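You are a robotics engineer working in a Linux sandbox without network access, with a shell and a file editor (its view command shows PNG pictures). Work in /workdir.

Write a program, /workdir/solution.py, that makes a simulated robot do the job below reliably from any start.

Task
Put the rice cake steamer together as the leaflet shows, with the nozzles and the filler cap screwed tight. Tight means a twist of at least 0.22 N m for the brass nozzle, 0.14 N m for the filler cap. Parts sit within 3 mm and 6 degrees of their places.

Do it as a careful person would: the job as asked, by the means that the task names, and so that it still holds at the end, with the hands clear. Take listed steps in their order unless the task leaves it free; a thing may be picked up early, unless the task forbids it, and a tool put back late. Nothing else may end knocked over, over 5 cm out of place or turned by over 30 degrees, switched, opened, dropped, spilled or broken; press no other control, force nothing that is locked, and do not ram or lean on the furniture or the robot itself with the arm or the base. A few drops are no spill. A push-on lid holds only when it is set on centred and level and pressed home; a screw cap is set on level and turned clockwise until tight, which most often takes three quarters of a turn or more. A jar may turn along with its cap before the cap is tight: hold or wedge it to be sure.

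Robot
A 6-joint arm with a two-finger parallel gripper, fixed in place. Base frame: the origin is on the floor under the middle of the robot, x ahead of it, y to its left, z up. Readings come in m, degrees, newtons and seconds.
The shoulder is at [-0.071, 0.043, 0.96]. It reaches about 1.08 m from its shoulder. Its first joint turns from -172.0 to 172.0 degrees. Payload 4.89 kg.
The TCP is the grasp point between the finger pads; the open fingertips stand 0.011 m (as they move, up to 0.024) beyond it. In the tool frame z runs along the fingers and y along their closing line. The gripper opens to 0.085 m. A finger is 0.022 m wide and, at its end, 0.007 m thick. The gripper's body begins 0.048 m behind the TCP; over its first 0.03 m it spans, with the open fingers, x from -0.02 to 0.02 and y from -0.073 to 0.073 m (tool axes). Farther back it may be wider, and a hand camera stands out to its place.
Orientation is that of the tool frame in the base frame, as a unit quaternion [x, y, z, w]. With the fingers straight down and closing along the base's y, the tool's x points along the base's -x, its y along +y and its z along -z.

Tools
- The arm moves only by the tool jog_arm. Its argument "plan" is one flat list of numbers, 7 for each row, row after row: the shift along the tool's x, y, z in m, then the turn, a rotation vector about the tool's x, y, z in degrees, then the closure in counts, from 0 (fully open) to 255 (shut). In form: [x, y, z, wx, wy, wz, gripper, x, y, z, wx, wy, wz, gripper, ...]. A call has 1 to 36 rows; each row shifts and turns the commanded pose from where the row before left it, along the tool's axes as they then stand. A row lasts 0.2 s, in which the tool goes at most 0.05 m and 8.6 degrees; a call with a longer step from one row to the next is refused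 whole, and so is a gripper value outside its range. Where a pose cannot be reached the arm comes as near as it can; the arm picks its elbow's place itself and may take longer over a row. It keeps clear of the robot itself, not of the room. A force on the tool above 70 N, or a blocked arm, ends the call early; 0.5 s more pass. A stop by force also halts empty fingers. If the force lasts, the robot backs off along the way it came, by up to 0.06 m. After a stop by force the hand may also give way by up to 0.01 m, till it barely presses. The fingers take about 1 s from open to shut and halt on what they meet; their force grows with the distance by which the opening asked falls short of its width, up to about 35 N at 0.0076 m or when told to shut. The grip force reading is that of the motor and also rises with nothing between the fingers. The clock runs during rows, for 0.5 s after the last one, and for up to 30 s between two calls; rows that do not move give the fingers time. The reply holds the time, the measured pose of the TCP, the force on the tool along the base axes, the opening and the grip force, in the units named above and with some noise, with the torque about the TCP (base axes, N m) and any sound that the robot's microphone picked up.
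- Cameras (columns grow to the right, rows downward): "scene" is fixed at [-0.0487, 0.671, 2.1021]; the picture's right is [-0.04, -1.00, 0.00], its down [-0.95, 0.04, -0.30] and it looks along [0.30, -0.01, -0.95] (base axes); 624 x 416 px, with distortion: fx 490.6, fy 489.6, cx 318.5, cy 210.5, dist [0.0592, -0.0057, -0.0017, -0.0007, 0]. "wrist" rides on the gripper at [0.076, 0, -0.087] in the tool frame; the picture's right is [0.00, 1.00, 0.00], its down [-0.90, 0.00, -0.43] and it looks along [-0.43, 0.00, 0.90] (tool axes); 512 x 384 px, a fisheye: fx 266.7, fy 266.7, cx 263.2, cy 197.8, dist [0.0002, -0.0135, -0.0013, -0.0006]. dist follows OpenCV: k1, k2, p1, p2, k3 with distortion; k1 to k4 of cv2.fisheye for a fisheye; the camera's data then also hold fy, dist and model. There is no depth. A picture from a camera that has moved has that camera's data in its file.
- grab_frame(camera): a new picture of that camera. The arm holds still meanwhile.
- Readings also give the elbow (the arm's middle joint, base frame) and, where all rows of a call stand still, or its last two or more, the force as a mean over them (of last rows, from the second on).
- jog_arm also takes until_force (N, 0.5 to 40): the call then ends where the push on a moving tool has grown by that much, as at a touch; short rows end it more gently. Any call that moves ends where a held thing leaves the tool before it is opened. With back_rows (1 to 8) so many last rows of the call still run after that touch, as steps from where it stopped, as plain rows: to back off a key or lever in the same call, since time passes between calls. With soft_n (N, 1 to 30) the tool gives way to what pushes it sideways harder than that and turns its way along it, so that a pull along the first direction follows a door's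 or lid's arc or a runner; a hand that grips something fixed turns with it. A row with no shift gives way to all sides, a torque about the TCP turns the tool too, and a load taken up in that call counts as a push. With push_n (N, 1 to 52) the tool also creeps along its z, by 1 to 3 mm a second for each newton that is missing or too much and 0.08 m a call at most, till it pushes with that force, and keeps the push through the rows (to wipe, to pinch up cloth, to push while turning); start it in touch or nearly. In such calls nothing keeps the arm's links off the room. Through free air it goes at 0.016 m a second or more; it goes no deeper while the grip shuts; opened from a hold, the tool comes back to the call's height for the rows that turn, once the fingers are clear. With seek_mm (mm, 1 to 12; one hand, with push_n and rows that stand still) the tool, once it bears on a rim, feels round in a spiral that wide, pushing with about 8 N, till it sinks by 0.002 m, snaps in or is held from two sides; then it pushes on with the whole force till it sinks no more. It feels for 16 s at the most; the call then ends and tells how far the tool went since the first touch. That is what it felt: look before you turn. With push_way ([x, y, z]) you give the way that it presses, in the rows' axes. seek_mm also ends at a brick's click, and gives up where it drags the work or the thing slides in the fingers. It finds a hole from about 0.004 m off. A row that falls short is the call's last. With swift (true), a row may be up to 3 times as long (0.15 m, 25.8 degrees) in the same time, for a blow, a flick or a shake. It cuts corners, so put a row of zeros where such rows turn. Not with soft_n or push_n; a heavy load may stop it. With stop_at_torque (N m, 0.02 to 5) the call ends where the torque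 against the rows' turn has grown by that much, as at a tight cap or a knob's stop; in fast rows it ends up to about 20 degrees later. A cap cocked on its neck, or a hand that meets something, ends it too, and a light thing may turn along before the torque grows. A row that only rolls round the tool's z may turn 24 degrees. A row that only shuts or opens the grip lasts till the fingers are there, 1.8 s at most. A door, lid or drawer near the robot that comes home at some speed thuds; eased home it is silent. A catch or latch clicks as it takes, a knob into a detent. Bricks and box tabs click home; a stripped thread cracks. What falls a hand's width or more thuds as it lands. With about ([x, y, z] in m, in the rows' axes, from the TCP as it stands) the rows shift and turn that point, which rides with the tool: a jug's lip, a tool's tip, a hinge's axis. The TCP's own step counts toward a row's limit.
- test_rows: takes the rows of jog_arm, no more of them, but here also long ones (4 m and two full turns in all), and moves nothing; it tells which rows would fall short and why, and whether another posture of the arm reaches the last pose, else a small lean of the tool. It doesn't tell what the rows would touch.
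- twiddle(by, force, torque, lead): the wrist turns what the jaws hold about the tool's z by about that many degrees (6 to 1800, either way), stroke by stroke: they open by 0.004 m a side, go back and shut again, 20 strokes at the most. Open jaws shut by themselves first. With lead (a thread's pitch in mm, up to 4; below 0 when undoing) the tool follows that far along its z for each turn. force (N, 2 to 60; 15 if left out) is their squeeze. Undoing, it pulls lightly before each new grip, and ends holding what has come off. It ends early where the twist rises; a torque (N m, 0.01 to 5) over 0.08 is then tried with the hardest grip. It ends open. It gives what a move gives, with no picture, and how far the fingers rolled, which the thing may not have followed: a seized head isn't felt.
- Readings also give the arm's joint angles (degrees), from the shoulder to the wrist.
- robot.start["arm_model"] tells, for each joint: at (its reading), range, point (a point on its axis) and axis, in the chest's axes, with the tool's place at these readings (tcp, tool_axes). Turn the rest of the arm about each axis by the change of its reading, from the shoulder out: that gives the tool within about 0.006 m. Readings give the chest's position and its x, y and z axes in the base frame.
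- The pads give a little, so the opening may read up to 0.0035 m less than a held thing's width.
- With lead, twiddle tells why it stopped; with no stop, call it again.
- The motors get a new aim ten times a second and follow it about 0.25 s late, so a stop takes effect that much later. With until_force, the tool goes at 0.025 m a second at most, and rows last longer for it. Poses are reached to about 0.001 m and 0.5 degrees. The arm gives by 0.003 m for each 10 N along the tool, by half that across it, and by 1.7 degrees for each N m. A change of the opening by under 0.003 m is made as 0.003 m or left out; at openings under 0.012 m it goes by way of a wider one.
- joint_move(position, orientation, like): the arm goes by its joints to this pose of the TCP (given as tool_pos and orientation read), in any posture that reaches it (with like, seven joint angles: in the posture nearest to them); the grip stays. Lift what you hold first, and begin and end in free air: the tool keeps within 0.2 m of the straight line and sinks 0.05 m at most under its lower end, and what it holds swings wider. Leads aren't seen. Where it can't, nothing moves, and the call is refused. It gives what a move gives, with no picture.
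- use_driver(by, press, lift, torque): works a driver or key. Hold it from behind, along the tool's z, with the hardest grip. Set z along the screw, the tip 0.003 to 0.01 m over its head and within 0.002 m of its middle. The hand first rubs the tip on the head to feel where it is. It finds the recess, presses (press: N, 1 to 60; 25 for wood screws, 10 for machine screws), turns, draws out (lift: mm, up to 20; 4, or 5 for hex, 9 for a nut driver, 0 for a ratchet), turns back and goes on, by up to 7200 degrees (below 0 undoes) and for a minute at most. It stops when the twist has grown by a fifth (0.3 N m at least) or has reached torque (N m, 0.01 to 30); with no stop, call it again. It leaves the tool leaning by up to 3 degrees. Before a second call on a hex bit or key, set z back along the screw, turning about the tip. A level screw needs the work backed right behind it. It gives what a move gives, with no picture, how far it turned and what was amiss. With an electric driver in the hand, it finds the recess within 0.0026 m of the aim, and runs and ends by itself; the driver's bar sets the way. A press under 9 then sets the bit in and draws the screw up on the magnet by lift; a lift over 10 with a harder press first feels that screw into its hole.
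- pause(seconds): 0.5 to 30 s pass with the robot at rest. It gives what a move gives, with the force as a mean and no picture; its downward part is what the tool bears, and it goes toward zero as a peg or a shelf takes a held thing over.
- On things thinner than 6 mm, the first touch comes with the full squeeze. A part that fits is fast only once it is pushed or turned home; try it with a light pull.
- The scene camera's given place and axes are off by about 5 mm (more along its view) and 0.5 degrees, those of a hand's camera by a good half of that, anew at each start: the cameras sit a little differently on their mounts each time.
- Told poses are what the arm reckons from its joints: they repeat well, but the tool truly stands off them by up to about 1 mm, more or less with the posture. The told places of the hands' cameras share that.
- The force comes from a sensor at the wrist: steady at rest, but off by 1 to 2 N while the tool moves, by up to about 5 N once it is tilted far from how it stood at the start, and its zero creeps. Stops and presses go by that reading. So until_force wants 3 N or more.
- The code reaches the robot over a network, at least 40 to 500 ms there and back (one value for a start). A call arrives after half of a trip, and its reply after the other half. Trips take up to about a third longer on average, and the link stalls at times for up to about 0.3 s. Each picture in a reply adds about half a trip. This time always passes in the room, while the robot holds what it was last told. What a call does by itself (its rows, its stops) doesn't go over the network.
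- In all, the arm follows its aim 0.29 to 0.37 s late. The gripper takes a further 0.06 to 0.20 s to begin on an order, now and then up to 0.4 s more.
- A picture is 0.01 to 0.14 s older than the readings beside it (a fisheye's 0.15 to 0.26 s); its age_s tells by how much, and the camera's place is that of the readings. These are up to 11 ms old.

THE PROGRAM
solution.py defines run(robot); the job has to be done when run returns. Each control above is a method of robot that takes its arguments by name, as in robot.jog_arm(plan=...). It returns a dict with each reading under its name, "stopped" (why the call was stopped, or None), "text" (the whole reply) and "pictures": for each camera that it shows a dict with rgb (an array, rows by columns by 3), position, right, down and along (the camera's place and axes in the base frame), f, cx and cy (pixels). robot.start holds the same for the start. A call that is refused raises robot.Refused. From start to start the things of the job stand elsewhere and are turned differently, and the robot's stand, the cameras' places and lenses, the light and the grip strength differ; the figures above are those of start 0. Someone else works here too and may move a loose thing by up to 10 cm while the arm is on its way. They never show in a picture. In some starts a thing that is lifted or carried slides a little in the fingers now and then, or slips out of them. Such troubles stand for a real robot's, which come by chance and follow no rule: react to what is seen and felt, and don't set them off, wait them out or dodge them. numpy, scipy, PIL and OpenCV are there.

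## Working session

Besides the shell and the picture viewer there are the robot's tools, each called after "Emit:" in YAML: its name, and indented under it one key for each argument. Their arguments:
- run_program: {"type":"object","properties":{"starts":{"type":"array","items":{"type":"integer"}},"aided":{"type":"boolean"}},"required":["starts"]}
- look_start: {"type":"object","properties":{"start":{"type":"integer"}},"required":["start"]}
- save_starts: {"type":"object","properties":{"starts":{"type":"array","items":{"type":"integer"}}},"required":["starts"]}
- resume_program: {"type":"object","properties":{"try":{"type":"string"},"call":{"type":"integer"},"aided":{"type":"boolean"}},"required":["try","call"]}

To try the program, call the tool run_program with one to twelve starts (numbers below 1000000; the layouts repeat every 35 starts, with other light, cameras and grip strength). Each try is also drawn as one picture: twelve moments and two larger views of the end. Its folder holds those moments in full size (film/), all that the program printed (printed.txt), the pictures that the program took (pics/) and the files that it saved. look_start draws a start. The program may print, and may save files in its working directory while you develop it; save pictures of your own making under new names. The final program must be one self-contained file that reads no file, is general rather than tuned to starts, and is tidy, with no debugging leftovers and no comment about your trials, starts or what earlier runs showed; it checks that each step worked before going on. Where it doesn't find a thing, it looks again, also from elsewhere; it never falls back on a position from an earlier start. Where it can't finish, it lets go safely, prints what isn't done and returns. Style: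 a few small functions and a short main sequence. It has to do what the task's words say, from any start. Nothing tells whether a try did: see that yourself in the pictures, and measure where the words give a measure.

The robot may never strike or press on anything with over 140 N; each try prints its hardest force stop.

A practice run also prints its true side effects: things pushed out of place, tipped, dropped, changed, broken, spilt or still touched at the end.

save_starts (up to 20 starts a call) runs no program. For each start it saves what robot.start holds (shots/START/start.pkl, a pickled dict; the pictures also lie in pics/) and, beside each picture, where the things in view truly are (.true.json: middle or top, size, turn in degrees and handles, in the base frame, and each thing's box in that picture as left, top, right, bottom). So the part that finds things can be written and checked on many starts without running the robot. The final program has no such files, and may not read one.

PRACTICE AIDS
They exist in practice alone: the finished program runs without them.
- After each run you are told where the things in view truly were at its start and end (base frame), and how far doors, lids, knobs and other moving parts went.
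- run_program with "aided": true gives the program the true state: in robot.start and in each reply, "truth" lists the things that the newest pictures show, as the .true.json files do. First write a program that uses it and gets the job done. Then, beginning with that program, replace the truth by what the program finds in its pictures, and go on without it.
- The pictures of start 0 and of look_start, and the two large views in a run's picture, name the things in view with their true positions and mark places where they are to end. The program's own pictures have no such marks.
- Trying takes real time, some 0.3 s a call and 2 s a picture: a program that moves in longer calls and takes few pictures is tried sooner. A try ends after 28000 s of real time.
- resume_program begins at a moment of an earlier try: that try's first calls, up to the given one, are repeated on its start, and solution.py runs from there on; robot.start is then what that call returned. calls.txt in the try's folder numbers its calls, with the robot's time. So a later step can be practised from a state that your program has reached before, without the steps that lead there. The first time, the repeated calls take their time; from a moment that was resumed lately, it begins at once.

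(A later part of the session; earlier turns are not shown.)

```bash
cd /workdir; ls; ls dev | head -100; wc -l src/*; ls runs 2>/dev/null | tail -30
```

```text
dev
pics
runs
shots
solution.py
src
start0
a.png
b.png
ba.py
ba0.pkl
build.py
c28.pkl
devhooks.py
e1.py
e2.py
e20.py
e21.py
e22.py
e23.py
e24.py
e25.py
e26.py
e27.py
e28.py
e29.py
e3.py
e30.py
e31.py
e32.py
e33.py
e34.py
e35.py
e4.py
e5.py
e6.py
e7.py
ed.py
final_1.py
geo.py
grid.py
head0.py
lg.sh
lg2.sh
lib0.py
m0.png
m1.png
m2.png
m3.png
meas.py
montage.py
mount0.pkl
src_014
src_015
src_016
src_017
src_018
src_020
src_022
t1.py
t10.py
t11.py
t11s.txt
t11t.txt
t12.py
t13.py
t14.py
t15.py
t16.py
t17.py
t18.py
t19.py
t2.py
t20.py
t21.py
t22.py
t23.py
t24.py
t25.py
t26.py
t27.py
t28.py
t3.py
t4.py
t5.py
t6.py
t7.py
t8.py
t9.py
t_detect.py
t_plan.py
tune.py
tv.py
x1.py
x10.py
x2.py
x3.py
x4.py
x5.py
x6.py
x7.py
x8.py
x9.py
  161 src/10_shapes.py
  319 src/20_vision.py
  246 src/30_plan.py
   74 src/40_arm.py
  195 src/50_job.py
  353 src/60_steps.py
 1348 total
020_start193
021_start210
021_start211
021_start213
021_start217
021_start226
021_start227
022_start227
022_start246
022_start252
022_start261
023_start20
023_start21
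023_start22
023_start23
023_start24
023_start25
023_start26
023_start27
023_start28
023_start29
023_start30
023_start31
025_start28
026_start282
026_start283
026_start285
026_start288
026_start290
026_start292
```

```bash
cd /workdir; cat src/10_* src/20_*
```

```text
"""Puts the rice cake steamer together: dish, nozzles, filler cap, tubes, sleeves, push stick."""
from contextlib import suppress
from dataclasses import dataclass, replace

import cv2
import numpy as np
from scipy.optimize import least_squares
from scipy.spatial import ConvexHull
from scipy.spatial.transform import Rotation

MM = 0.001
UP = np.array([0.0, 0.0, 1.0])


class Trouble(Exception):
    """A step cannot be finished."""


# ---------------------------------------------------------------- poses

def pose_of(position, axes=np.eye(3)):
    pose = np.eye(4)
    pose[:3, :3], pose[:3, 3] = axes, position
    return pose


def turn(degrees):
    return Rotation.from_rotvec(degrees, degrees=True).as_matrix()


def turn_of(axes):
    return Rotation.from_matrix(axes).as_rotvec(degrees=True)


def moved(pose, points):
    return np.asarray(points) @ pose[:3, :3].T + pose[:3, 3]


def shifted(pose, shift):
    return pose_of(pose[:3, 3] + shift, pose[:3, :3])


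def polar(radius, degrees, z=0.0):
    a = np.radians(degrees)
    return np.stack(np.broadcast_arrays(radius * np.cos(a), radius * np.sin(a), z), -1)


def bearing(vector):
    return np.degrees(np.arctan2(vector[1], vector[0]))


def wrapped(degrees):
    return (degrees + 180.0) % 360.0 - 180.0


def lean_of(pose):
    return np.degrees(np.arccos(np.clip(pose[2, 2], -1, 1)))


def apart(a, b):
    return float(np.hypot(*(a[:2, 3] - b[:2, 3])))


# ---------------------------------------------------------------- the parts (mm, from the foot's middle)

@dataclass
class Shape:
    """solids: upright pipes (x, y, foot, top, bore radius, radius, edges that show), with the edges
    b(ase), o(uter rim), f(ar rim), i(nner rim), s(ides). colours: rings (height, radius, colour) that tell the part.
    flank: the radius of the side that shows when it lies. leans: how far from upright it may then be (degrees)."""
    solids: list
    colours: list
    radius: float
    height: float
    flank: float = 0.0
    leans: tuple = (90,)


STUDS = polar(54.0, np.array([90.0, 210.0, 330.0]))
HOLDER = polar(102.0, 130.0)
SHAPES = {
    'boiler': Shape([(0, 0, 0, 76, 0, 84.5, 'o'), (0, 0, 78, 94, 7.4, 11, 'bos'), (0, 0, 94, 96, 7.4, 9, 'i'),
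                     (*HOLDER[:2], 10, 64.5, 11, 14, 'i'), (104, 0, 45, 66, 0, 26, ''), (-104, 0, 45, 66, 0, 26, '')]
                    + [(x, y, 78, 94, 2.5, 5.5, 'is') for x, y, _ in STUDS],
                    [(78, 30, 'pale'), (78, 76, 'pale'), (95, 9, 'warm'), (78, 105, 'wood')], 85, 96),
    'dish': Shape([(0, 0, 0, 3, 18, 44, 'i'), (0, 0, 0.5, 15.8, 77.5, 80.5, 'bo')]
                  + [(x, y, 0, 3, 6.75, 9, 'i') for x, y, _ in STUDS],
                  [(3, 25, 'white'), (3, 42, 'white'), (3, 12, 'vivid')], 80.5, 16),
    'nozzle': Shape([(0, 0, 0.4, 12.5, 6, 17.8, 'bos'), (0, 0, 12.5, 29.6, 6, 11, 'os'), (0, 0, 29.6, 32, 6.2, 9, 'i')],
                    [(12, 15, 'brass'), (31, 9, 'brass'), (32, 2, 'dark')], 18, 32, 12, (90, 111)),
    'cap': Shape([(0, 0, 0.6, 19.8, 0, 16, 'bos'), (0, 0, 19.8, 22, 0, 13, '')],
                 [(22, 4, 'red'), (22, 13, 'red')], 16, 22, 16),
    'tube': Shape([(0, 0, 0, 36, 11.6, 17, 'bs'), (0, 0, 37, 38.8, 11.6, 19.8, 'o'), (0, 0, 40, 108.3, 11.6, 17, 'os'),
                   (0, 0, 108.3, 110, 11.6, 15, 'i')],
                  [(110, 14, 'wood'), (110, 3, 'dark'), (110, 8, 'dark')], 20, 110, 17),
    'sleeve': Shape([(0, 0, 0.8, 39.7, 17.75, 22.2, 'bos'), (0, 0, 1, 38.7, 17.75, 21, 'i')],
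                    [(40, 20, 'purple')], 22, 40, 22),
    'stick': Shape([(0, 0, 0, 50.3, 0, 10.1, 'bs'), (0, 0, 54, 135.5, 0, 7, 'fs')],
                   [(136, 4, 'brown'), (105, 4, 'brown'), (75, 4, 'brown'), (40, 7, 'brown')], 10, 138, 8),
    'stand': Shape([(0, 0, 0, 21, 10.5, 17, 'i')], [], 17, 21),
}
BARE_BOILER = [(78, 32, 'grey'), (78, 74, 'grey'), (95, 9, 'brass'), (78, 105, 'wood')]
TURNS = {'boiler': range(0, 360, 24), 'dish': range(0, 120, 24)}
STANDS = {'stick': [tuple(SHAPES['stand'].solids), ()]}
# The holder's mouth and the handles' grips tell which way the boiler faces.
MARKS = {'dark': HOLDER + polar(5, np.arange(0, 360, 60), 64),
         'brown': np.array([(x, y, 58) for x in (-114, 114) for y in (-10, 0, 10)])}
# hue from, hue to, least and most saturation, least and most brightness
COLOURS = {'red': (-14, 12, 0.6, 1, 0.3, 1), 'purple': (-105, -65, 0.35, 1, 0.08, 1),
           'vivid': (-180, 180, 0.3, 1, 0.1, 1), 'brass': (30, 62, 0.6, 1, 0.2, 1),
           'wood': (28, 64, 0.2, 0.72, 0.4, 1), 'brown': (5, 31, 0.5, 1, 0.12, 1),
           'pale': (-180, 180, 0, 0.3, 0.25, 1), 'white': (-180, 180, 0, 0.25, 0.6, 1),
           'warm': (-14, 62, 0.6, 1, 0.2, 1), 'grey': (-180, 180, 0, 0.3, 0.25, 0.85),
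           'dark': (-180, 180, 0, 1, 0, 0.36)}


@dataclass(eq=False)
class Thing:
    """A part at a pose, with the solids of the parts that are fitted to it, and the view that it was found in."""
    kind: str
    pose: np.ndarray
    fitted: tuple = ()
    view: object = None

    def at(self, pose):
        return Thing(self.kind, pose, self.fitted)

    @property
    def solids(self):
        return [*self.shape.solids, *self.fitted]

    @property
    def shape(self):
        return SHAPES[self.kind]

    @property
    def foot(self):
        return self.pose[:3, 3]

    @property
    def middle(self):
        return self.pose @ pose_of(UP * self.shape.height / 2 * MM)

    @property
    def lying(self):
        return lean_of(self.pose) > 45

    def skin(self, sag=0.0):
        """Points round the part, and down to sag (mm) under its foot."""
        levels = np.linspace(-sag, self.shape.height, 5)[:, None]
        return moved(self.pose, polar(self.shape.radius, np.arange(0, 360, 20), levels).reshape(-1, 3) * MM)

    def overlaps(self, other):
        a, b = (moved(t.pose, np.linspace(0, UP * t.shape.height * MM, 20)) for t in (self, other))
        return np.linalg.norm(a[:, None] - b, axis=2).min() < 0.6 * (self.shape.radius + other.shape.radius) * MM


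def laid(kind, place, heading, lean=90):
    """A part that lies with its middle over a place on the ground and its top toward heading; its x is up."""
    shape, axes = SHAPES[kind], turn(UP * (heading + 180)) @ turn([0, -lean, 0])
    return Thing(kind, pose_of(place + (UP * shape.flank - axes[:, 2] * shape.height / 2) * MM, axes))


# ---------------------------------------------------------------- seeing

SPAN = 0.28  # how far round the middle of a view parts are looked for (m)


def nudge(step):
    """The pose for a shift in mm and a turn in degrees."""
    return pose_of(step[:3] * MM, turn(step[3:]))


def finger_tip(opening):
    """How far the fingertips stand beyond the TCP."""
    return np.sqrt(0.05715 ** 2 - (opening / 2 - 0.0049) ** 2) - 0.0328


class View:
    """A picture with its camera's pose, and the hand if that shows in it."""

    def __init__(self, picture, mount=np.eye(4), tool=None, opening=0.0):
        self.lens, self.tool, self.opening = picture, tool, opening
        axes = np.array([picture['right'], picture['down'], picture['along']], float).T
        self.pose = pose_of(picture['position'], Rotation.from_matrix(axes).as_matrix()) @ mount
        rgb = np.asarray(picture['rgb'], np.float32) / 255
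        self.image = cv2.GaussianBlur(np.sqrt(rgb + 0.03), (0, 0), 0.7)
        hue, saturation, value = cv2.split(cv2.cvtColor(cv2.GaussianBlur(rgb, (0, 0), 0.5), cv2.COLOR_RGB2HSV))
        hue, value = wrapped(hue), np.minimum(value / np.percentile(value, 95), 1)
        self.colours = {name: ((hue >= h0) & (hue <= h1) & (saturation >= s0) & (saturation <= s1)
                               & (value >= v0) & (value <= v1)).astype(np.float32)
                        for name, (h0, h1, s0, s1, v0, v1) in COLOURS.items()}
        soft = cv2.GaussianBlur(self.image, (0, 0), 0.8)
        gx, gy = np.gradient(soft, axis=1), np.gradient(soft, axis=0)
        self.slopes = np.dstack([(gx * gx).sum(2), 2 * (gx * gy).sum(2), (gy * gy).sum(2)])
        self.colours['edge'] = np.minimum(np.sqrt((gx * gx + gy * gy).sum(2)) / 0.04, 1)

    def pixels(self, points, mount=np.eye(4)):
        x, y, z = np.moveaxis(moved(np.linalg.inv(self.pose @ mount), points), -1, 0)
        k = self.lens['dist']
        if self.lens['model'] == 'fisheye':
            r = np.hypot(x, y) + 1e-9
            t = np.arctan2(r, z)
            scale = np.where(t < 1.05, t * np.polyval([k[3], k[2], k[1], k[0], 1], t * t), 9.0) / r
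            u, v = x * scale, y * scale
        else:
            a, b = x / z, y / z
            r2 = a * a + b * b
            scale = np.where((r2 < 2) & (z > 0), np.polyval([k[4], k[1], k[0], 1], r2), 9.0)
            u = a * scale + 2 * k[2] * a * b + k[3] * (r2 + 2 * a * a)
            v = b * scale + k[2] * (r2 + 2 * b * b) + 2 * k[3] * a * b
        return np.stack([self.lens['f'] * u + self.lens['cx'], self.lens['fy'] * v + self.lens['cy']], -1)

    def shows(self, points, others=()):
        """Which points lie in the picture, hidden neither by the hand nor by the other things."""
        pixels, eye = self.pixels(points), self.pose[:3, 3]
        free = np.all((pixels > 4) & (pixels < np.array(self.image.shape[1::-1]) - 5), -1)
        if self.tool is not None:
            free &= ~behind_hand(points, eye, self.tool, self.opening)
        for other in others:
            free &= ~behind(other, points, eye, -1.0)
        return free


def sample(image, pixels, how=cv2.INTER_LINEAR):
    return cv2.remap(image, pixels.astype(np.float32), None, how)


def slab(start, way, low, high):
    """The span of t for which start + t * way lies between low and high."""
    way = np.where(np.abs(way) < 1e-9, 1e-9, way)
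    a, b = (low - start) / way, (high - start) / way
    return np.minimum(a, b), np.maximum(a, b)


def behind(thing, points, eye, shrink):
    """Which points a thing hides from the eye, its walls thinned by shrink mm."""
    inverse = np.linalg.inv(thing.pose)
    start = moved(inverse, points) / MM
    way = moved(inverse, eye) / MM - start
    hidden = np.zeros(len(start), bool)
    for x, y, foot, top, bore, radius, _ in thing.solids:
        t0, t1 = slab(start[:, 2], way[:, 2], foot + shrink, top - shrink)
        t0, t1 = np.maximum(t0, 0), np.minimum(t1, 1)
        p, d = start[:, :2] - (x, y), way[:, :2]
        nearest = np.clip(-(p * d).sum(1) / ((d * d).sum(1) + 1e-9), t0, t1)
        r0, r1, least = (np.linalg.norm(p + t[:, None] * d, axis=1) for t in (t0, t1, nearest))
        hidden |= (t0 < t1) & (least < radius - shrink) & (np.maximum(r0, r1) > bore + shrink)
    return hidden


def behind_hand(points, eye, tool, opening):
    inverse = np.linalg.inv(tool)
    start = moved(inverse, points) / MM
    way = moved(inverse, eye) / MM - start
    half, tip = opening / 2 / MM, finger_tip(opening) / MM
    boxes = [((-12.5, half - 1.5, tip - 40), (12.5, half + 9, tip + 1.5)),
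             ((-10, half, tip - 45), (10, half + 16, tip - 12)),
             ((-21, half - 1, -90), (21, 75, tip - 41)), ((-40, 0, -60), (21, 45, -47))]
    hidden = np.zeros(len(start), bool)
    for side in (np.array([1, 1, 1]), np.array([1, -1, 1])):
        for low, high in boxes:
            t0, t1 = slab(start * side, way * side, np.array(low), np.array(high))
            hidden |= np.maximum(t0.max(1), 0) < np.minimum(t1.min(1), 1)
    return hidden


def outline(view, thing, others=()):
    """The points of a thing's edges that show in a view (its own frame) and their normals in the picture."""
    eye = moved(np.linalg.inv(thing.pose), view.pose[:3, 3]) / MM
    points, ways = [], []
    for x, y, foot, top, bore, radius, edges in thing.solids:
        toward, distance = bearing(eye - (x, y, 0)), np.hypot(eye[0] - x, eye[1] - y)
        for edge, z, r in (('b', foot, radius), ('o', top, radius), ('f', top, radius), ('i', top, bore)):
            if edge in edges:
                angles = np.linspace(0, 360, int(np.clip(3 * r, 24, 90)), endpoint=False)
                if edge == 'f' and eye[2] > top:
                    angles = toward + 90 + angles / 2
                points.append(polar(r, angles, z) + (x, y, 0))
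                ways.append(polar(1.0, angles + 90))
        if 's' in edges and distance > 1.2 * radius:
            heights = np.arange(foot + 2, top - 1, 2.0 / np.sin(np.arctan2(distance, abs(eye[2] - top))))
            for side in (-1, 1):
                angle = toward + side * np.degrees(np.arccos(radius / distance))
                points.append(polar(radius, angle, heights) + (x, y, 0))
                ways.append(np.tile(UP, (len(heights), 1)))
    points, ways = np.vstack(points) * MM, np.vstack(ways) * 0.1 * MM
    placed = moved(thing.pose, points)
    free = view.shows(placed, others) & ~behind(thing, placed, view.pose[:3, 3], 0.15)
    along = view.pixels(moved(thing.pose, points + ways)) - view.pixels(placed)
    normals = along[:, ::-1] * (1, -1) / (np.linalg.norm(along, axis=1, keepdims=True) + 1e-12)
    return points[free], normals[free]


def find_edges(view, pixels, normals, reach):
    """How far along each normal the picture's edge lies (px), and how much that counts (0 to 1)."""
    ticks = np.arange(-reach - 0.5, reach + 0.51, 0.125)
    lines = sample(view.image, pixels[:, None] + ticks[:, None] * normals[:, None], cv2.INTER_CUBIC)
    slope = np.linalg.norm(lines[:, 8:] - lines[:, :-8], axis=2)
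    peaks = np.zeros_like(slope)
    peaks[:, 1:-1] = slope[:, 1:-1] * (slope[:, 1:-1] >= np.maximum(slope[:, :-2], slope[:, 2:]))
    best = (peaks * np.exp(-0.5 * (ticks[4:-4] / reach) ** 2)).argmax(1)
    return ticks[4:-4][best], np.clip((peaks[np.arange(len(best)), best] - 0.008) / 0.03, 0, 1)


def best_guesses(view, thing, spread, frame, others, count=4):
    """The steps (as for nudge, in frame) within about twice spread whose outline lies best on edges."""
    points, normals = outline(view, thing, others)
    if len(points) < 12:
        return []
    points, (nx, ny) = points[::1 + len(points) // 160], normals[::1 + len(points) // 160].T
    draws = np.random.default_rng(0).normal(size=(500 * np.count_nonzero(spread) - 500, 6)) * spread
    local = moved(np.linalg.inv(frame) @ thing.pose, points)
    tried = moved(frame, local @ turn(draws[:, 3:]).transpose(0, 2, 1) + draws[:, None, :3] * MM)
    slope = (sample(view.slopes, view.pixels(tried)) * np.c_[nx * nx, nx * ny, ny * ny]).sum(2)
    score = np.minimum(np.sqrt(np.abs(slope)), 0.04).mean(1)
    return [np.zeros(6)] + list(draws[np.argsort(-score)[:count]])


def refine(views, thing, step, spread, frame, others):
    """Fits the outline to the edges. step and spread: six figures for the thing, six for the camera's mount.
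    Gives the step, the pose and the share of the outline that lies on an edge."""
    free = np.flatnonzero(spread)
    local = np.linalg.inv(frame) @ thing.pose

    def pose_at(s):
        return frame @ nudge(s[:6]) @ local

    for reach in (4.0, 2.5, 1.5, 1.5, 1.5):
        rows, gaps, weights = [], [], []
        for view in views:
            points, normals = outline(view, thing.at(pose_at(step)), others)
            if len(points) < 12:
                return step, pose_at(step), 0.0
            pixels, *near = (view.pixels(moved(pose_at(s), points), nudge(s[6:]))
                             for s in [step, *(step + 0.01 * np.eye(12)[free])])
            gap, weight = find_edges(view, pixels, normals, reach)
            rows.append(((np.array(near) - pixels) * normals).sum(2).T / 0.01)
            gaps.append(gap)
            weights.append(weight)
        rows, gaps, weights = np.vstack(rows), np.concatenate(gaps), np.concatenate(weights)
        change, prior = np.zeros(len(free)), 1 / spread[free] ** 2
        for _ in range(6):
            trust = weights / (1 + ((gaps - rows @ change) / (0.3 * reach)) ** 2)
            change = np.linalg.solve(rows.T * trust @ rows + np.diag(prior), rows.T * trust @ gaps - prior * step[free])
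        step = step + change @ np.eye(12)[free]
    near = 0.75 + 0.05 / np.linalg.norm(views[0].pose[:3, 3] - thing.middle[:3, 3])
    return step, pose_at(step), float(np.mean(np.minimum(2 * weights, 1) * (np.abs(gaps - rows @ change) < near)))


def fit(view, thing, spread, others=(), frame=None, also=()):
    """The pose near a thing's own that matches the view (and those in also) best, and how well (0 to 1).
    spread: how far off it may be along (mm) and about (degrees) the axes of frame, else its own."""
    frame = thing.middle if frame is None else frame
    spread = np.array(spread, float)
    fits = [refine([view, *also], thing, np.r_[step, np.zeros(6)], np.r_[spread, np.zeros(6)], frame, others)[1:]
            for step in best_guesses(view, thing, spread, frame, others)]
    return max(fits, key=lambda f: f[1], default=(thing.pose, 0.0))


def fit_askew(view, thing, others, also=()):
    """As fit, for a thing that may rest on anything at any slant."""
    size = 1 + thing.shape.radius / 80
    for share in (1, 1, 0.5):
        spread = np.array((3 * size, 3 * size, 3 * size, 6, 6, 8 * (thing.kind in TURNS))) * share
        pose, quality = fit(view, thing, spread, others, also=also)
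        thing = thing.at(pose)
        if quality < 0.45:
            break
    return pose, quality


def facing(views, boiler, known=None):
    """Of the three poses that the boiler's studs allow, the one that its marks bear out; in doubt the known one."""
    def score(pose):
        hits = [sample(view.colours[colour], view.pixels(moved(pose, points * MM))[None]).mean()
                for view in views for colour, points in MARKS.items()]
        return np.mean(hits) + (0.3 * (pose[:3, 0] @ known.pose[:3, 0]) if known else 0)

    return max((boiler.pose @ pose_of(np.zeros(3), turn(UP * yaw)) for yaw in (0, 120, 240)), key=score)


def find_mount(views, thing, spread):
    """The pose of a thing and the mount of the camera that fit all the views, and how well.
    spread: how far off the thing may be, as for fit."""
    frame, spread = pose_of(thing.foot), np.r_[spread, 3, 3, 3, 0.5, 0.5, 0.5]
    marks = np.array([(x, y, top) for x, y, _, top, *_ in thing.solids]) * MM
    fits = [fit(view, thing, (6, 6, 4, 0, 0, 2)) for view in views]

    def gaps(step):
        placed = moved(frame @ nudge(step[:6]) @ np.linalg.inv(frame) @ thing.pose, marks)
        return np.concatenate([quality ** 4 * (view.pixels(placed, nudge(step[6:])) - view.pixels(moved(pose, marks)))
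                               for view, (pose, quality) in zip(views, fits)] + [step / (spread + 0.01)], None)

    step = least_squares(gaps, np.zeros(12), loss='soft_l1').x * (spread > 0)
    for _ in range(2):
        step, pose, quality = refine(views, thing, step, spread, frame, ())
    return pose, nudge(step[6:]), quality


def rings(colours):
    """The pattern of a part that stands."""
    return [(polar(radius, np.arange(0, 360, 5.0), z), colour) for z, radius, colour in colours]


def stripes(shape, heading):
    """The pattern of a part that lies: its colour between two edges."""
    line = polar(np.linspace(-0.45, 0.45, 40) * shape.height, heading, shape.flank)
    aside = polar(shape.flank, heading + 90)
    return [(np.vstack([line - aside / 2, line + aside / 2]), shape.colours[0][2]),
            (line - aside, 'edge'), (line + aside, 'edge')]


def spot(view, patterns, size, middle, span, step, count):
    """The places within span of middle, size (mm) apart, where one of the patterns shows best, each with its score
    and that pattern's number. A pattern is a list of level sets of points (mm) with their colour."""
    ticks = np.arange(-span, span, step)
    grid = np.stack(np.broadcast_arrays(ticks[None, :], ticks[:, None], 0.0), -1) + middle
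    planes, scores = {}, np.ones((len(patterns), *grid.shape[:2]), np.float32)
    for score, pattern in zip(scores, patterns):
        for points, colour in pattern:
            z, spots = points[0, 2], np.rint(points[:, 1::-1] * MM / step).astype(int)
            if (z, colour) not in planes:
                planes[z, colour] = sample(view.colours[colour], view.pixels(grid + UP * z * MM))
            cells = np.abs(spots).max()
            kernel = np.zeros((2 * cells + 1,) * 2, np.float32)
            np.add.at(kernel, tuple(spots.T + cells), 1 / len(spots))
            score *= cv2.filter2D(planes[z, colour], -1, kernel)
    score, found = cv2.GaussianBlur(scores.max(0), (0, 0), 1.0), []
    for _ in range(count):
        row, column = np.unravel_index(score.argmax(), score.shape)
        found.append((grid[row, column], float(score[row, column]), scores[:, row, column].argmax()))
        cv2.circle(score, (int(column), int(row)), int(size * MM / step), 0, -1)
    return found


def best_fits(view, groups, fitter):
    """For each group of guesses at a thing the one that fits best, with its fit; the best first."""
    found = [max(((Thing(guess.kind, pose, guess.fitted, view), quality) for guess in group
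                  for pose, quality in [fitter(guess)]), key=lambda f: f[1]) for group in groups]
    return sorted(found, key=lambda f: -f[1])


def upright_guesses(view, kind, extras, middle, count):
    shape = SHAPES[kind]
    spots = spot(view, [rings(shape.colours)], 1.2 * shape.radius, middle, SPAN, 1.5 * MM, count)
    return [[Thing(kind, pose_of(place, turn(UP * yaw)), fitted) for yaw in TURNS.get(kind, [0]) for fitted in extras]
            for place, score, _ in spots if score > 0.12]


def detect(view, kind, extras, middle, others=(), count=5, depth=0):
    """The upright parts of a kind that a view shows round middle, each with one of the extra solids.
    depth: how far (mm) they may seem to stand higher or lower than middle."""
    return best_fits(view, upright_guesses(view, kind, extras, middle, count),
                     lambda guess: fit(view, guess, (3, 3, depth, 0, 0, 8 * (kind in TURNS)), others))


def detect_astray(view, kind, middle, others):
    """The parts of a kind that lean or lie round middle. Their fit counts for less, as it has more freedom."""
    shape, headings = SHAPES[kind], range(0, 180, 6)
    groups = upright_guesses(view, kind, [()], middle, 4)
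    if shape.flank:
        spots = spot(view, [stripes(shape, heading) for heading in headings], 25, middle, SPAN, 1.5 * MM, 8)
        groups += [[laid(kind, place, headings[number] + flip, lean) for flip in (0, 180) for lean in shape.leans]
                   for place, score, number in spots if score > 0.1]
    return [(part, quality - (0.1 if shape.flank and not part.lying else 0.03))
            for part, quality in best_fits(view, groups, lambda guess: fit_askew(view, guess, others))]


def right_way_round(view, cap, known):
    """Turns a cap's pose end over end where it is wrong, since its outline is the same both ways.
    If it stands, a dark hollow on top tells that; if it lies, its known pose does."""
    if cap.lying:
        pose, wrong = cap.pose, any(t.lying and t.pose[:3, 2] @ cap.pose[:3, 2] < -0.5 for t in known)
    else:
        top = polar(np.array([[5], [14]]), np.arange(0, 360, 15), cap.shape.height) * MM
        middle, rim = np.median(sample(view.image, view.pixels(moved(cap.pose, top)))[..., 0], 1)
        pose, wrong = pose_of(cap.foot, turn(UP * bearing(-cap.foot))), middle < 0.87 * rim
    if wrong:
        cap.pose = pose @ pose_of(UP * cap.shape.height * MM, turn([180, 0, 0]))
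```

```bash
cd /workdir; cat src/30_* src/40_* src/50_*
```

```text
# ---------------------------------------------------------------- reach and room

def hand_axes(heading, tilt):
    """Fingers down, closing level, the camera toward heading, the fingertips swung that way by tilt."""
    return turn(UP * heading) @ turn([0, -tilt, 0]) @ np.diag([1.0, -1.0, -1.0])


class Body:
    """The arm's measures, for poses of the tool (one, or an array of them)."""

    def __init__(self, start):
        model = start['arm_model']
        base, shoulder, _, elbow, wrist1, wrist2, wrist3 = np.array(model['point'])
        axis = np.array(model['axis'])
        self.base = base + start['chest position']
        self.span = sum(np.linalg.norm(np.cross(link, axis[1])) for link in (elbow - shoulder, wrist1 - elbow))
        self.aside = (wrist2 - base) @ axis[1]
        self.link = abs((wrist3 - wrist2) @ axis[5])
        self.length = (np.array(model['tcp']) - wrist2) @ axis[6]
        self.ground = 0.0

    def wrist(self, tools):
        """The middles of the wrist's three housings, the reach that is left (m) and the last joint's angle."""
        third = tools[..., :3, 3] - self.length * tools[..., :3, 2]
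        x, y, _ = np.moveaxis(third - self.base, -1, 0)
        across = polar(1.0, np.degrees(np.arctan2(y, x) - np.arcsin(self.aside / np.hypot(x, y))) + 90)
        out = np.cross(tools[..., :3, 2], across)
        out /= np.linalg.norm(out, axis=-1, keepdims=True)
        second = third - self.link * out
        first = second - self.aside * across
        roll = np.degrees(np.arctan2((out * tools[..., :3, 1]).sum(-1), -(out * tools[..., :3, 0]).sum(-1)))
        return np.stack([first, second, third], -2), self.span - np.linalg.norm(first - self.base, axis=-1), roll

    def slack(self, tools):
        return self.wrist(tools)[1]

    def roll(self, tools):
        return self.wrist(tools)[2]

    def outward(self, point):
        return bearing(point - self.base)

    def drawn_in(self, tool, slack=0.012):
        """The pose, drawn toward the robot as far as it takes to reach it."""
        for _ in range(4):
            tool = shifted(tool, polar(min(self.slack(tool) - slack, 0), self.outward(tool[:3, 3])))
        return tool

    def room(self, tools, opening, things, load=None):
        """The least distance (m) of the hand, the wrist and a load (a thing, posed in the tool frame) from things
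        and, but for the fingers, from the ground."""
        balls = hand_balls(opening)
        if load is not None:
            balls = np.vstack([balls, np.pad(load.skin(GRIPS[load.kind].sag), ((0, 0), (0, 1)))])
        points = balls[:, :3] @ np.swapaxes(tools[..., :3, :3], -1, -2) + tools[..., None, :3, 3]
        points = np.concatenate([points, self.wrist(tools)[0]], -2)
        radii = np.r_[balls[:, 3], 0.075, 0.065, 0.065]
        heights = (points[..., 2] - radii - self.ground)[..., (radii == 0) | (radii > 0.012)]
        return np.minimum(clearance(points, radii, things), heights.min(-1))


def clearance(points, radii, things):
    """The least distance (m) of a set of balls from things."""
    least = np.ones(points.shape[:-2])
    for thing in things:
        px, py, pz = np.moveaxis(moved(np.linalg.inv(thing.pose), points) / MM, -1, 0)
        for x, y, foot, top, bore, radius, _ in thing.solids:
            r = np.hypot(px - x, py - y)
            gap = np.hypot(np.maximum(np.maximum(r - radius, bore - r), 0),
                           np.maximum(np.maximum(pz - top, foot - pz), 0))
            least = np.minimum(least, (gap * MM - radii).min(-1))
    return least


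def hand_balls(opening):
    """Balls (x, y, z, radius in the tool frame) that fill the fingers, the gripper's body and the camera."""
    half, tip = opening / 2 / MM, finger_tip(opening) / MM
    side = [(x, half + 3.5, tip - back, 3.5) for x in (-7.5, 7.5) for back in (3.5, 12, 22)]
    side += [(0, half + 7, tip - 28, 10), (0, half + 14, tip - 48, 17), (0, half + 22, tip - 60, 20),
             (0, min(half + 38, 55), -62, 22), (0, 25, -66, 22)]
    middle = [(0, 0, -66, 21), (0, 0, -95, 44), (0, 0, -140, 48), (0, 0, -185, 52), (45, 0, -115, 28),
              (80, -10, -98, 30), (80, 10, -98, 30)]
    return np.array(side + [(x, -y, z, r) for x, y, z, r in side] + middle) * MM


def between(start, goal, swing):
    """Poses from start to goal that swing about the upright by so many degrees and tip the short way."""
    tip = turn_of(turn(-UP * swing) @ goal[:3, :3] @ start[:3, :3].T)
    way = goal[:3, 3] - start[:3, 3]
    count = 2 * int(max(np.linalg.norm(way) / 0.046, np.hypot(swing, np.linalg.norm(tip)) / 8.2)) + 2
    return [pose_of(start[:3, 3] + s * way, turn(UP * swing * s) @ turn(tip * s) @ start[:3, :3])
            for s in np.arange(1, count + 1) / count]


def route(body, start, goal, opening, things, load=None):
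    """The ways up and across, and down to a goal: as low as leaves room, and within the last joint's range."""
    rough = wrapped(body.outward(goal[:3, 3]) - body.outward(start[:3, 3])) - body.roll(goal) + body.roll(start)
    swing = rough + wrapped(bearing(goal[:3, 1]) - bearing(start[:3, 1]) - rough)
    at_ends = body.room(np.array([start, goal]), opening, things, load).min()
    for height in max(start[2, 3], goal[2, 3]) + np.arange(0, 0.3, 0.015):
        first, second = (shifted(end, UP * (height - end[2, 3])) for end in (start, goal))
        legs = [[body.drawn_in(pose, 0.008) for pose in between(*leg)]
                for leg in ((start, first, 0), (first, second, swing), (second, goal, 0))]
        rise, across, fall = (body.room(np.array(leg), opening, things, load).min() for leg in legs)
        if across > 0.022 and min(rise, fall) > min(at_ends, 0.01) - 0.002:
            return legs[0][1::2] + legs[1][1::2], legs[2][1::2]
    raise Trouble('no free way for the arm')


# ---------------------------------------------------------------- grips

@dataclass
class Grip:
    """Where a part is held (mm): the width, the lowest height for the fingertips and the top of what they hold,
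    the place of that off the part's axis (across and along the closing line), the play before shutting,
    the greatest tilt (degrees), and how far the part may sag when it is carried."""
    width: float
    low: float
    top: float
    out: tuple = (0, 0)
    play: float = 16.0
    tilt: float = 40.0
    sag: float = 0.0

    def pose(self, heading, tilt, side):
        """The tool's pose in the frame of the part."""
        axes = hand_axes(heading, tilt)
        tip = self.low + 11 * abs(np.sin(np.radians(tilt)))
        middle = turn(UP * heading) @ (side * self.out[0], side * self.out[1], (tip + self.top) / 2)
        beyond = finger_tip(self.width * MM) - (middle[2] - tip) * MM / np.cos(np.radians(tilt))
        return pose_of(middle * MM - beyond * axes[:, 2], axes)

    def ways(self):
        """The tilts, the least first, and the sides that it can be taken with."""
        return [(tilt, side) for tilt in sorted(np.arange(-self.tilt, self.tilt + 1, 4), key=abs)
                for side in (1, -1)[:1 + any(self.out)]]

    def across(self, lean, side, roll=0):
        """The tool's pose in the frame of a part that lies: the hand leans toward its top, its camera to a side."""
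        sin, cos = np.sin(np.radians(lean)), np.cos(np.radians(lean))
        tip = np.array((11 * abs(sin) - min(self.width / 2, 12), 0, self.low + 11 * cos)) * MM
        axes = hand_axes(90 + 90 * side, side * (90 - lean))
        return pose_of(np.zeros(3), turn(UP * roll)) @ pose_of(tip - finger_tip(self.width * MM) * axes[:, 2], axes)

    def choices(self, part):
        """Sets of grasps for a part, each with a cost."""
        if part.lying:
            return [(0.2 * abs(lean - 45) + 1.5 * abs(roll), np.array([self.across(lean, side, roll)]))
                    for roll in (0, 10, -10) for lean in (45, 50, 40, 35, 30, 25, 10, 0, -10, -20, -30, -40)
                    for side in (1, -1)]
        return [(abs(tilt) * (1.0 if self.sag else 0.4) + 0.1 * tilt,
                 np.array([self.pose(heading, tilt, side) for heading in range(0, 360, 10)]))
                for tilt, side in self.ways()]

    def holds(self, opening):
        return -2.2 < opening / MM - self.width < 6


class EndGrip(Grip):
    """A hold on the two ends of a short part that lies, for where there is no room beside it."""

    def choices(self, part):
        ground = pose_of(np.array((-part.shape.flank, 0, self.width / 2)) * MM, turn([0, 90, 0]))
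        return [(0.3 * abs(tilt), np.array([ground @ self.pose(heading, tilt, side)]))
                for tilt, side in self.ways() for heading in (90, -90)]


GRIPS = {'dish': Grip(3, 3, 16, (0, 79), play=13, tilt=24, sag=40), 'nozzle': Grip(22, 14.5, 30, tilt=28),
         'cap': Grip(32, 7, 22, play=13, tilt=24), 'tube': Grip(34, 80, 108), 'sleeve': Grip(44, 17, 40, play=14),
         'stick': Grip(14, 106, 136)}
# A nozzle is tightened by its wide base, where the pads have more leverage; by its spigot as a last resort.
WRENCHES = {'nozzle': [Grip(36, 3, 12, (4, 0), tilt=20), Grip(36, 2.5, 12, tilt=32), GRIPS['nozzle']],
            'cap': [GRIPS['cap']]}
# Higher holds, for a hand that has to reach over the tubes.
HIGH_GRIPS = {'stick': [Grip(14, 114, 136), Grip(14, 121, 136)]}
# Where else a part that lies may be taken.
SPARE_GRIPS = {'nozzle': [Grip(36, 3, 12), EndGrip(32, 2, 24, play=14)], 'cap': [EndGrip(22, 3, 30, play=14)],
               'tube': [Grip(34, 61, 89), Grip(34, 44, 72)], 'sleeve': [EndGrip(40, 14, 44, play=14)],
               'stick': [Grip(14, 87, 117), Grip(14, 66, 96), Grip(20, 22, 50)]}
EASE = 8  # how much wider than a part the fingers open to let go of it (mm)


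def pose_cost(body, tools, rise, opening, things):
    """How bad these poses are for work that also needs the pose higher by rise; infinite where they won't do."""
    slack = np.minimum(body.slack(tools), body.slack(tools + pose_of(UP * rise) - np.eye(4))) / MM
    roll, room = np.abs(body.roll(tools)), body.room(tools, opening, things) / MM
    cost = 0.6 * np.maximum(28 - slack, 0) + np.interp(room, (1, 6, 14), (14, 2, 0)) + 0.3 * np.maximum(roll - 150, 0)
    return np.where((slack > 9) & (roll < 165) & (room > 1) & (tools[..., 2, 2] < -0.4), cost, np.inf)


def plan_grasp(bench, thing, grip, goals, rise):
    """The cost, the grasp and the goal that suit both the pick and the placing best.
    Each of the goals is a list of poses that the thing is to pass through, coming down by rise to the first.
    Closing lines along which the fingers were blocked are avoided."""
    body, things, roll = bench.body, bench.things(thing), bench.body.roll(bench.arm.tool)
    best, opening, goals = (np.inf, None, None), (grip.width + grip.play) * MM, np.array(goals)
    for cost, grasps in grip.choices(thing):
        picks = thing.pose @ grasps
        pick_costs = (pose_cost(body, picks, 0.05, opening, things) + 0.01 * np.abs(body.roll(picks) - roll)
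                      + sum(20 * (picks[:, :3, 1] @ line) ** 4 for line in bench.blocked))
        for index in np.argsort(pick_costs)[:36 if any(grip.out) else 1]:
            least = pick_costs[index] + cost
            if least < best[0]:
                places = goals @ grasps[index]
                costs = (least + pose_cost(body, places, rise, opening, things).max(1)
                         + 0.02 * np.abs(body.roll(places[:, 0]) - body.roll(picks[index])))
                if costs.min(initial=np.inf) < best[0]:
                    best = (costs.min(), grasps[index], goals[costs.argmin(), 0])
    return best


def longest_stroke(body, part, grip, enough, things):
    """The grasps, 4 degrees apart, of a free clockwise stroke: as upright as allows enough of it."""
    best = []
    for tilt, side in grip.ways():
        grasps = np.array([grip.pose(heading, tilt, side) for heading in np.arange(0, -720, -4)])
        tools = part.pose @ grasps
        fine = (np.isfinite(pose_cost(body, tools, 0.035, 0.0, ()))
                & (body.room(tools, (grip.width + EASE) * MM, things) > 2.2 * MM))
        best = max(best, max(np.split(grasps, np.flatnonzero(~fine)), key=len)[1:], key=len)
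        if 4 * (len(best) - 1) >= enough:
            break
    return best


def plan_strokes(bench, part, grips, enough):
    """Those of the grips that have room to turn a part, each with the grasp to begin with and the stroke (degrees)."""
    strokes = [longest_stroke(bench.body, part, grip, enough, bench.things()) for grip in grips]
    plans = [(grip, grasps[0], 4 * (len(grasps) - 1)) for grip, grasps in zip(grips, strokes) if len(grasps) > 5]
    if not plans:
        raise Trouble(f'there is no room to turn the {part.kind}')
    return plans


def helix(start, axis, angles, sink=0.0):
    """A pose swung clockwise about an upright axis by each of the angles, sinking by so much for each degree."""
    swings = [(angle, turn(-UP * angle)) for angle in angles]
    return [pose_of(axis + swing @ (start[:3, 3] - axis) - UP * sink * angle, swing @ start[:3, :3])
            for angle, swing in swings]


def steps(begin, end, most):
    """Even steps of at most that size from begin (left out) to end."""
    return list(np.linspace(begin, end, int(np.ceil(abs(end - begin) / most)) + 1)[1:])


# ---------------------------------------------------------------- moving

class Arm:
    """The robot's controls in base-frame poses, with the latest readings."""

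    def __init__(self, robot):
        self.robot, self.body, self.mount, self.closure = robot, Body(robot.start), np.eye(4), 0.0
        self.read(robot.start)
        self.aim = self.tool

    def read(self, reply):
        self.tool = pose_of(reply['tool_pos'], Rotation.from_quat(reply['orientation']).as_matrix())
        self.force, self.torque = np.array(reply['force']), np.array(reply['wrist_torque'])
        self.opening, self.stopped = reply['opening'], reply['stopped']
        self.squeeze = reply['gripper_force']  #DEV
        self.reply = reply  #DEV
        dev_reply(self, reply)  #DEV

    def follow(self, path, step=0.048, rest=0, **options):
        """Goes through a path of poses and finger openings (m), by at most step per row, then rests some rows.
        Gives whether it got to the end: only a stop that the options ask for may keep it from that."""
        rows = []
        for goal in path:
            if np.ndim(goal) == 0:
                self.closure = float(np.clip(255 * (1 - goal / 0.085), 0, 255))
                rows.append((0, 0, 0, 0, 0, 0, self.closure))
                continue
            shift, swing = goal[:3, 3] - self.aim[:3, 3], turn_of(self.aim[:3, :3].T @ goal[:3, :3]).round(6)
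            most = 8.4 if swing[:2].any() or np.linalg.norm(shift) > MM else 23.8
            count = int(np.ceil(max(np.linalg.norm(shift) / step, np.linalg.norm(swing) / most) - 1e-6))
            rows += [(*shift @ self.aim[:3, :3] @ turn(swing * i / count) / count, *swing / count, self.closure)
                     for i in range(count)]
            self.aim = goal
        rows += [(0, 0, 0, 0, 0, 0, self.closure)] * rest
        for first in range(0, len(rows), 36):
            self.read(self.robot.jog_arm(plan=np.ravel(rows[first:first + 36]).tolist(), **options))
            if self.stopped:
                self.aim = self.tool
                if not options:
                    raise Trouble(f'the arm was stopped ({self.stopped})')
                return False
        return True

    def sync(self):
        """At rest in free air: moves the reckoned aim to the measured pose, where the arm's steps don't explain it."""
        shift, swing = (self.tool - self.aim)[:3, 3], turn_of(self.tool[:3, :3] @ self.aim[:3, :3].T)
        shift, swing = shift * (np.abs(shift) > (0.6 * MM, 0.6 * MM, 1.2 * MM)), swing * (np.abs(swing) > 0.4)
        self.aim = pose_of(self.aim[:3, 3] + shift, turn(swing) @ self.aim[:3, :3])
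        return shift.any() or swing.any()

    def settle(self, pose):
        """Goes straight to a pose nearby, in free air, and trims what the readings show to be left over."""
        for _ in range(3):
            self.follow([pose], 0.015, rest=1)
            if not self.sync():
                break

    def lift(self, height):
        self.follow([self.body.drawn_in(shifted(self.aim, UP * height), 0.003)], 0.012, rest=2)

    def shut_on(self, grip):
        """Shuts the fingers and makes sure that they hold something of the grip's width."""
        self.follow([0.0])
        self.make_sure_of(grip)

    def make_sure_of(self, grip):
        if not grip.holds(self.opening):
            raise Trouble('the part is not in the fingers')

    def look(self, camera='wrist'):
        picture = self.robot.grab_frame(camera=camera)['pictures'][camera]
        return View(picture, self.mount, self.tool, self.opening) if camera == 'wrist' else View(picture)


# ---------------------------------------------------------------- the bench

@dataclass
class Seat:
    """Where parts of a kind go (mm, in the boiler's frame), the height over that where they begin to slide on,
    the height where a thread takes them, and the twist (N m) that they are tightened with."""
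    places: np.ndarray
    entry: float
    thread: float = 0.0
    twist: float = 0.0


SEATS = {'dish': Seat(np.array([UP * 78]), 18), 'nozzle': Seat(STUDS + UP * 81, 13, 5.2, 0.3),
         'cap': Seat(np.array([UP * 82]), 14, 6, 0.2), 'tube': Seat(STUDS + UP * 93, 20),
         'sleeve': Seat(STUDS + UP * 133, 70), 'stick': Seat(np.array([HOLDER + UP * 18]), 46.5)}
FIRST_TURN, THREAD_TURN = 40, 1080  # degrees: to start a thread, and from its start to its end
GOOD_FIT = 0.78  # the share of an outline that has to lie on edges
TRAY = 4 * MM  # a tray's floor over the table
USUAL_TABLE = 0.74  # a first guess at the table's height, until it is measured


class Bench:
    """The arm, and where things were last seen: the boiler with what is on it, the loose parts, the part in hand."""

    def __init__(self, robot):
        self.arm = Arm(robot)
        self.body = self.arm.body
        self.boiler, self.loose, self.clutter, self.trays, self.blocked = None, [], [], [], []
        self.load, self.grip, self.taken, self.turned, self.troubles = None, None, None, 0, 0
        self.open_seats = {kind: list(seat.places) for kind, seat in SEATS.items()}

    def things(self, *but):
        return [t for t in [self.boiler, *self.loose, *self.clutter] if t is not None and t not in but]

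    def travel(self, goal, opening=None):
        """Takes the hand to a pose by a free way, and sets the fingers to an opening on arriving."""
        arm = self.arm
        arm.sync()
        over, down = route(self.body, arm.aim, goal, max(arm.opening, opening or 0), self.things(), self.load)
        down += [opening] * (opening is not None)
        for path in (over, down) if over[-1][2, 3] > goal[2, 3] + 0.01 else (over + down,):
            arm.follow(path, rest=2)
            arm.sync()

    def look_at(self, point, distance, roll, tilt):
        """A picture of a point from about that distance, with the last joint at about roll."""
        axes = hand_axes(self.body.outward(point) + 180 - roll, tilt)
        self.travel(self.body.drawn_in(pose_of(point - axes @ (0.076 - 0.2 * distance, 0, 0.98 * distance - 0.087),
                                               axes), 0.025))
        return self.arm.look()

    def note_loose(self, view, wanted=None):
        """Takes in and gives the loose parts that a view shows; one at a new place replaces one that is not seen."""
        middle = np.r_[view.pose[:2, 3] + 0.3 * view.pose[:2, 2] * (view.pose[2, 3] - self.table), self.table + TRAY]
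        seen = []
        for kind, seats in self.open_seats.items():
            known, count = [t for t in self.loose if t.kind == kind], len(seats)
            fits = detect(view, kind, STANDS.get(kind, [()]), middle, [self.boiler], count + 2 * bool(count))
            found = self.believed(view, fits)[:count]
            in_doubt = [t for t in known if not (t.view and any(apart(t.middle, p.middle) < 5 * MM for p in found))]
            if (any(view.shows(t.skin(), self.things(t)).all() for t in in_doubt)
                    or kind == wanted and len(known) - len(in_doubt) < count):
                fits += detect_astray(view, kind, middle, [self.boiler])
                found = self.believed(view, fits)[:count]
            if kind == 'cap' and found:
                right_way_round(view, found[0], known)
            unseen = sorted((t for t in known if not any(map(t.overlaps, found))),
                            key=lambda t: (t.view is None, len(outline(view, t)[0])))
            self.loose = [t for t in self.loose if t.kind != kind] + (found + unseen)[:count]
            seen += found
        dev_loose(self, view)  #DEV
        return seen

    def believed(self, view, fits):
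        """The parts that fit well and stand free of the boiler and of those that explain more of the picture."""
        parts = []
        for part, quality in sorted(fits, key=lambda f: (GOOD_FIT - f[1]) * len(outline(view, f[0])[0])):
            if (quality > GOOD_FIT and apart(part.middle, self.boiler.pose) > 0.1 and not any(map(part.overlaps, parts))
                    and view.shows(part.skin(), [self.boiler, *parts]).mean() > 0.6):
                parts.append(part)
        return parts

    def open_places(self, part, lying):
        """The clearest poses on the trays where a part could stand, or else lie so that it can be stood up."""
        grip, things, rated = GRIPS[part.kind], self.things(part), []
        leaning = np.array([grip.across(38, side) for side in (1, -1)])
        for tray in self.trays:
            xs, ys = (np.arange(low, high, 0.02) for low, high in zip(tray.min_bound, tray.max_bound))
            for place in (np.array((x, y, self.table + TRAY)) for x in xs for y in ys):
                headings = self.body.outward(place) + np.arange(90, 271, 45)
                for there in [laid(part.kind, place, h) for h in headings] if lying else [part.at(pose_of(place))]:
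                    skin = there.skin()
                    if (skin[:, :2] @ tray.equations[:, :2].T + tray.equations[:, 2]).max() > 0.003:
                        continue
                    if lying and pose_cost(self.body, there.pose @ leaning, 0.05, 0.06, things).min() > 5:
                        continue
                    gap = min(clearance(skin, 0, things), 0.07)
                    if gap > 0.02:
                        rated.append((gap - 0.1 * np.linalg.norm(place - self.body.base), there.pose))
        return np.array([pose @ pose_of(np.zeros(3), turn(UP * yaw))
                         for _, pose in sorted(rated, key=lambda r: -r[0])[:300 if lying else 20]
                         for yaw in range(0, 1 if lying else 360, 20)]).reshape(-1, 4, 4)

    def seated(self, kind, place, height=0.0):
        """A part of a kind at a place on the boiler, or higher by height (mm)."""
        return Thing(kind, self.boiler.pose @ pose_of((place + UP * height) * MM))

    @property
    def table(self):
        return self.boiler.foot[2]

    @property
    def sides(self):
        """Points on the table to the right and to the left of the boiler."""
        return [self.boiler.foot + polar(0.29, self.body.outward(self.boiler.foot) + swing, 0.03)
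                for swing in (-108, 92)]

    @property
    def held(self):
        return self.load.at(self.arm.tool @ self.load.pose)


def find_boiler(bench):
    """Finds the boiler where it was or where the scene picture shows it, else by looking round.
    Its height is left free for as long as the ground is not measured."""
    arm, known, base = bench.arm, bench.boiler, bench.body.base
    ahead = known.foot if known else np.r_[arm.tool[:2, 3], USUAL_TABLE]
    likely = [ahead] if known else [place for place, *_ in
                                    spot(arm.look('scene'), [rings(BARE_BOILER)], 100, ahead, 0.9, 3 * MM, 3)
                                    if np.linalg.norm(place - base) > 0.6]
    around = [np.r_[base[:2], ahead[2]] + polar(0.75, bench.body.outward(ahead) + swing)
              for swing in (-25, 5, -55, 35, -85)]
    for point in likely + around:
        view = bench.look_at(point + UP * 0.08, 0.32, 0, -5)
        fits = detect(view, 'boiler', [known.fitted if known else ()], point, (), 3, 0 if bench.body.ground else 8)
        for boiler, quality in fits[:1]:
            print('boiler', boiler.foot, quality)  #DEV
            if quality > 0.68:
                bench.boiler = boiler.at(facing([view], boiler, known))
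                return
    raise Trouble('the boiler was not found')


def feel_height(bench):
    """Touches the boiler's top with the fingertips, between the studs, and corrects its height by that."""
    arm, boiler = bench.arm, bench.boiler
    point = min(moved(boiler.pose, polar(48, np.array([30, 150, 270]), 78) * MM),
                key=lambda p: np.linalg.norm(p - bench.body.base))
    touch = pose_of(point + UP * finger_tip(0.016), hand_axes(bench.body.outward(point) + 180, 0))
    bench.travel(shifted(touch, UP * 0.035), 0.016)
    if arm.follow([shifted(touch, UP * h * MM) for h in steps(35, 8, 5) + steps(8, -10, 1.3)], until_force=4):
        raise Trouble('the boiler was not felt where it was seen')
    dev_state(arm, 'felt %.1f' % ((arm.tool - touch)[2, 3] / MM))  #DEV
    boiler.pose = shifted(boiler.pose, UP * (arm.tool - touch)[2, 3])
    arm.lift(0.03)


def calibrate(bench):
    """Finds how the hand's camera sits, from pictures of the boiler with the hand turned five ways and a touch."""
    views = [bench.look_at(bench.boiler.foot + UP * 0.08, *way)
             for way in ((0.2, -150, 22), (0.22, -75, 0), (0.2, 150, 22), (0.22, 75, 0), (0.2, 0, -20))]
    bench.boiler.pose = facing(views, bench.boiler)
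    bench.boiler.pose, _, quality = find_mount(views, bench.boiler, (5, 5, 4, 0, 0, 5))
    print('calibration', bench.boiler.foot, quality)  #DEV
    if quality < GOOD_FIT:
        raise Trouble('the pictures of the boiler do not agree')
    feel_height(bench)
    bench.boiler.pose, mount, quality = find_mount(views, bench.boiler, (5, 5, 0.1, 0, 0, 5))
    bench.arm.mount, bench.body.ground = bench.arm.mount @ mount, bench.table + TRAY
    print('calibration', bench.boiler.foot, bench.arm.mount[:3, 3] / MM, quality)  #DEV


def search(bench, kind):
    """Looks for loose parts of a kind from several sides: where they were last seen, then beside the boiler."""
    known = sorted((t for t in bench.loose if t.kind == kind), key=lambda t: bool(t.view) and not t.lying)
    group = [np.r_[t.middle[:2, 3], bench.table + 0.035] for t in known if apart(t.middle, known[0].middle) < 0.18]
    near = np.copysign(90, bench.body.roll(bench.arm.aim))
    for roll, tilt in np.roll([(near, 5), (-near, 5), (140, 15), (0, -10)], -bench.troubles, 0):
        for point in ([np.mean(group, 0)] if group else []) + bench.sides:
            seen = [t for t in bench.note_loose(bench.look_at(point, 0.33, roll, tilt), kind) if t.kind == kind]
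            if seen:
                return seen
    raise Trouble(f'no {kind} is to be seen')


def survey(bench):
    """Finds the boiler, the camera's mount, the parts on both sides and the ground that they take up on their trays."""
    find_boiler(bench)
    calibrate(bench)
    for point in bench.sides:
        bench.note_loose(bench.look_at(point, 0.34, -90, 5))
    groups = [[t.skin()[:, :2] for t in bench.loose if np.linalg.norm(t.foot - side) < 0.25] for side in bench.sides]
    bench.trays = [ConvexHull(np.vstack(group)) for group in groups if group]
```

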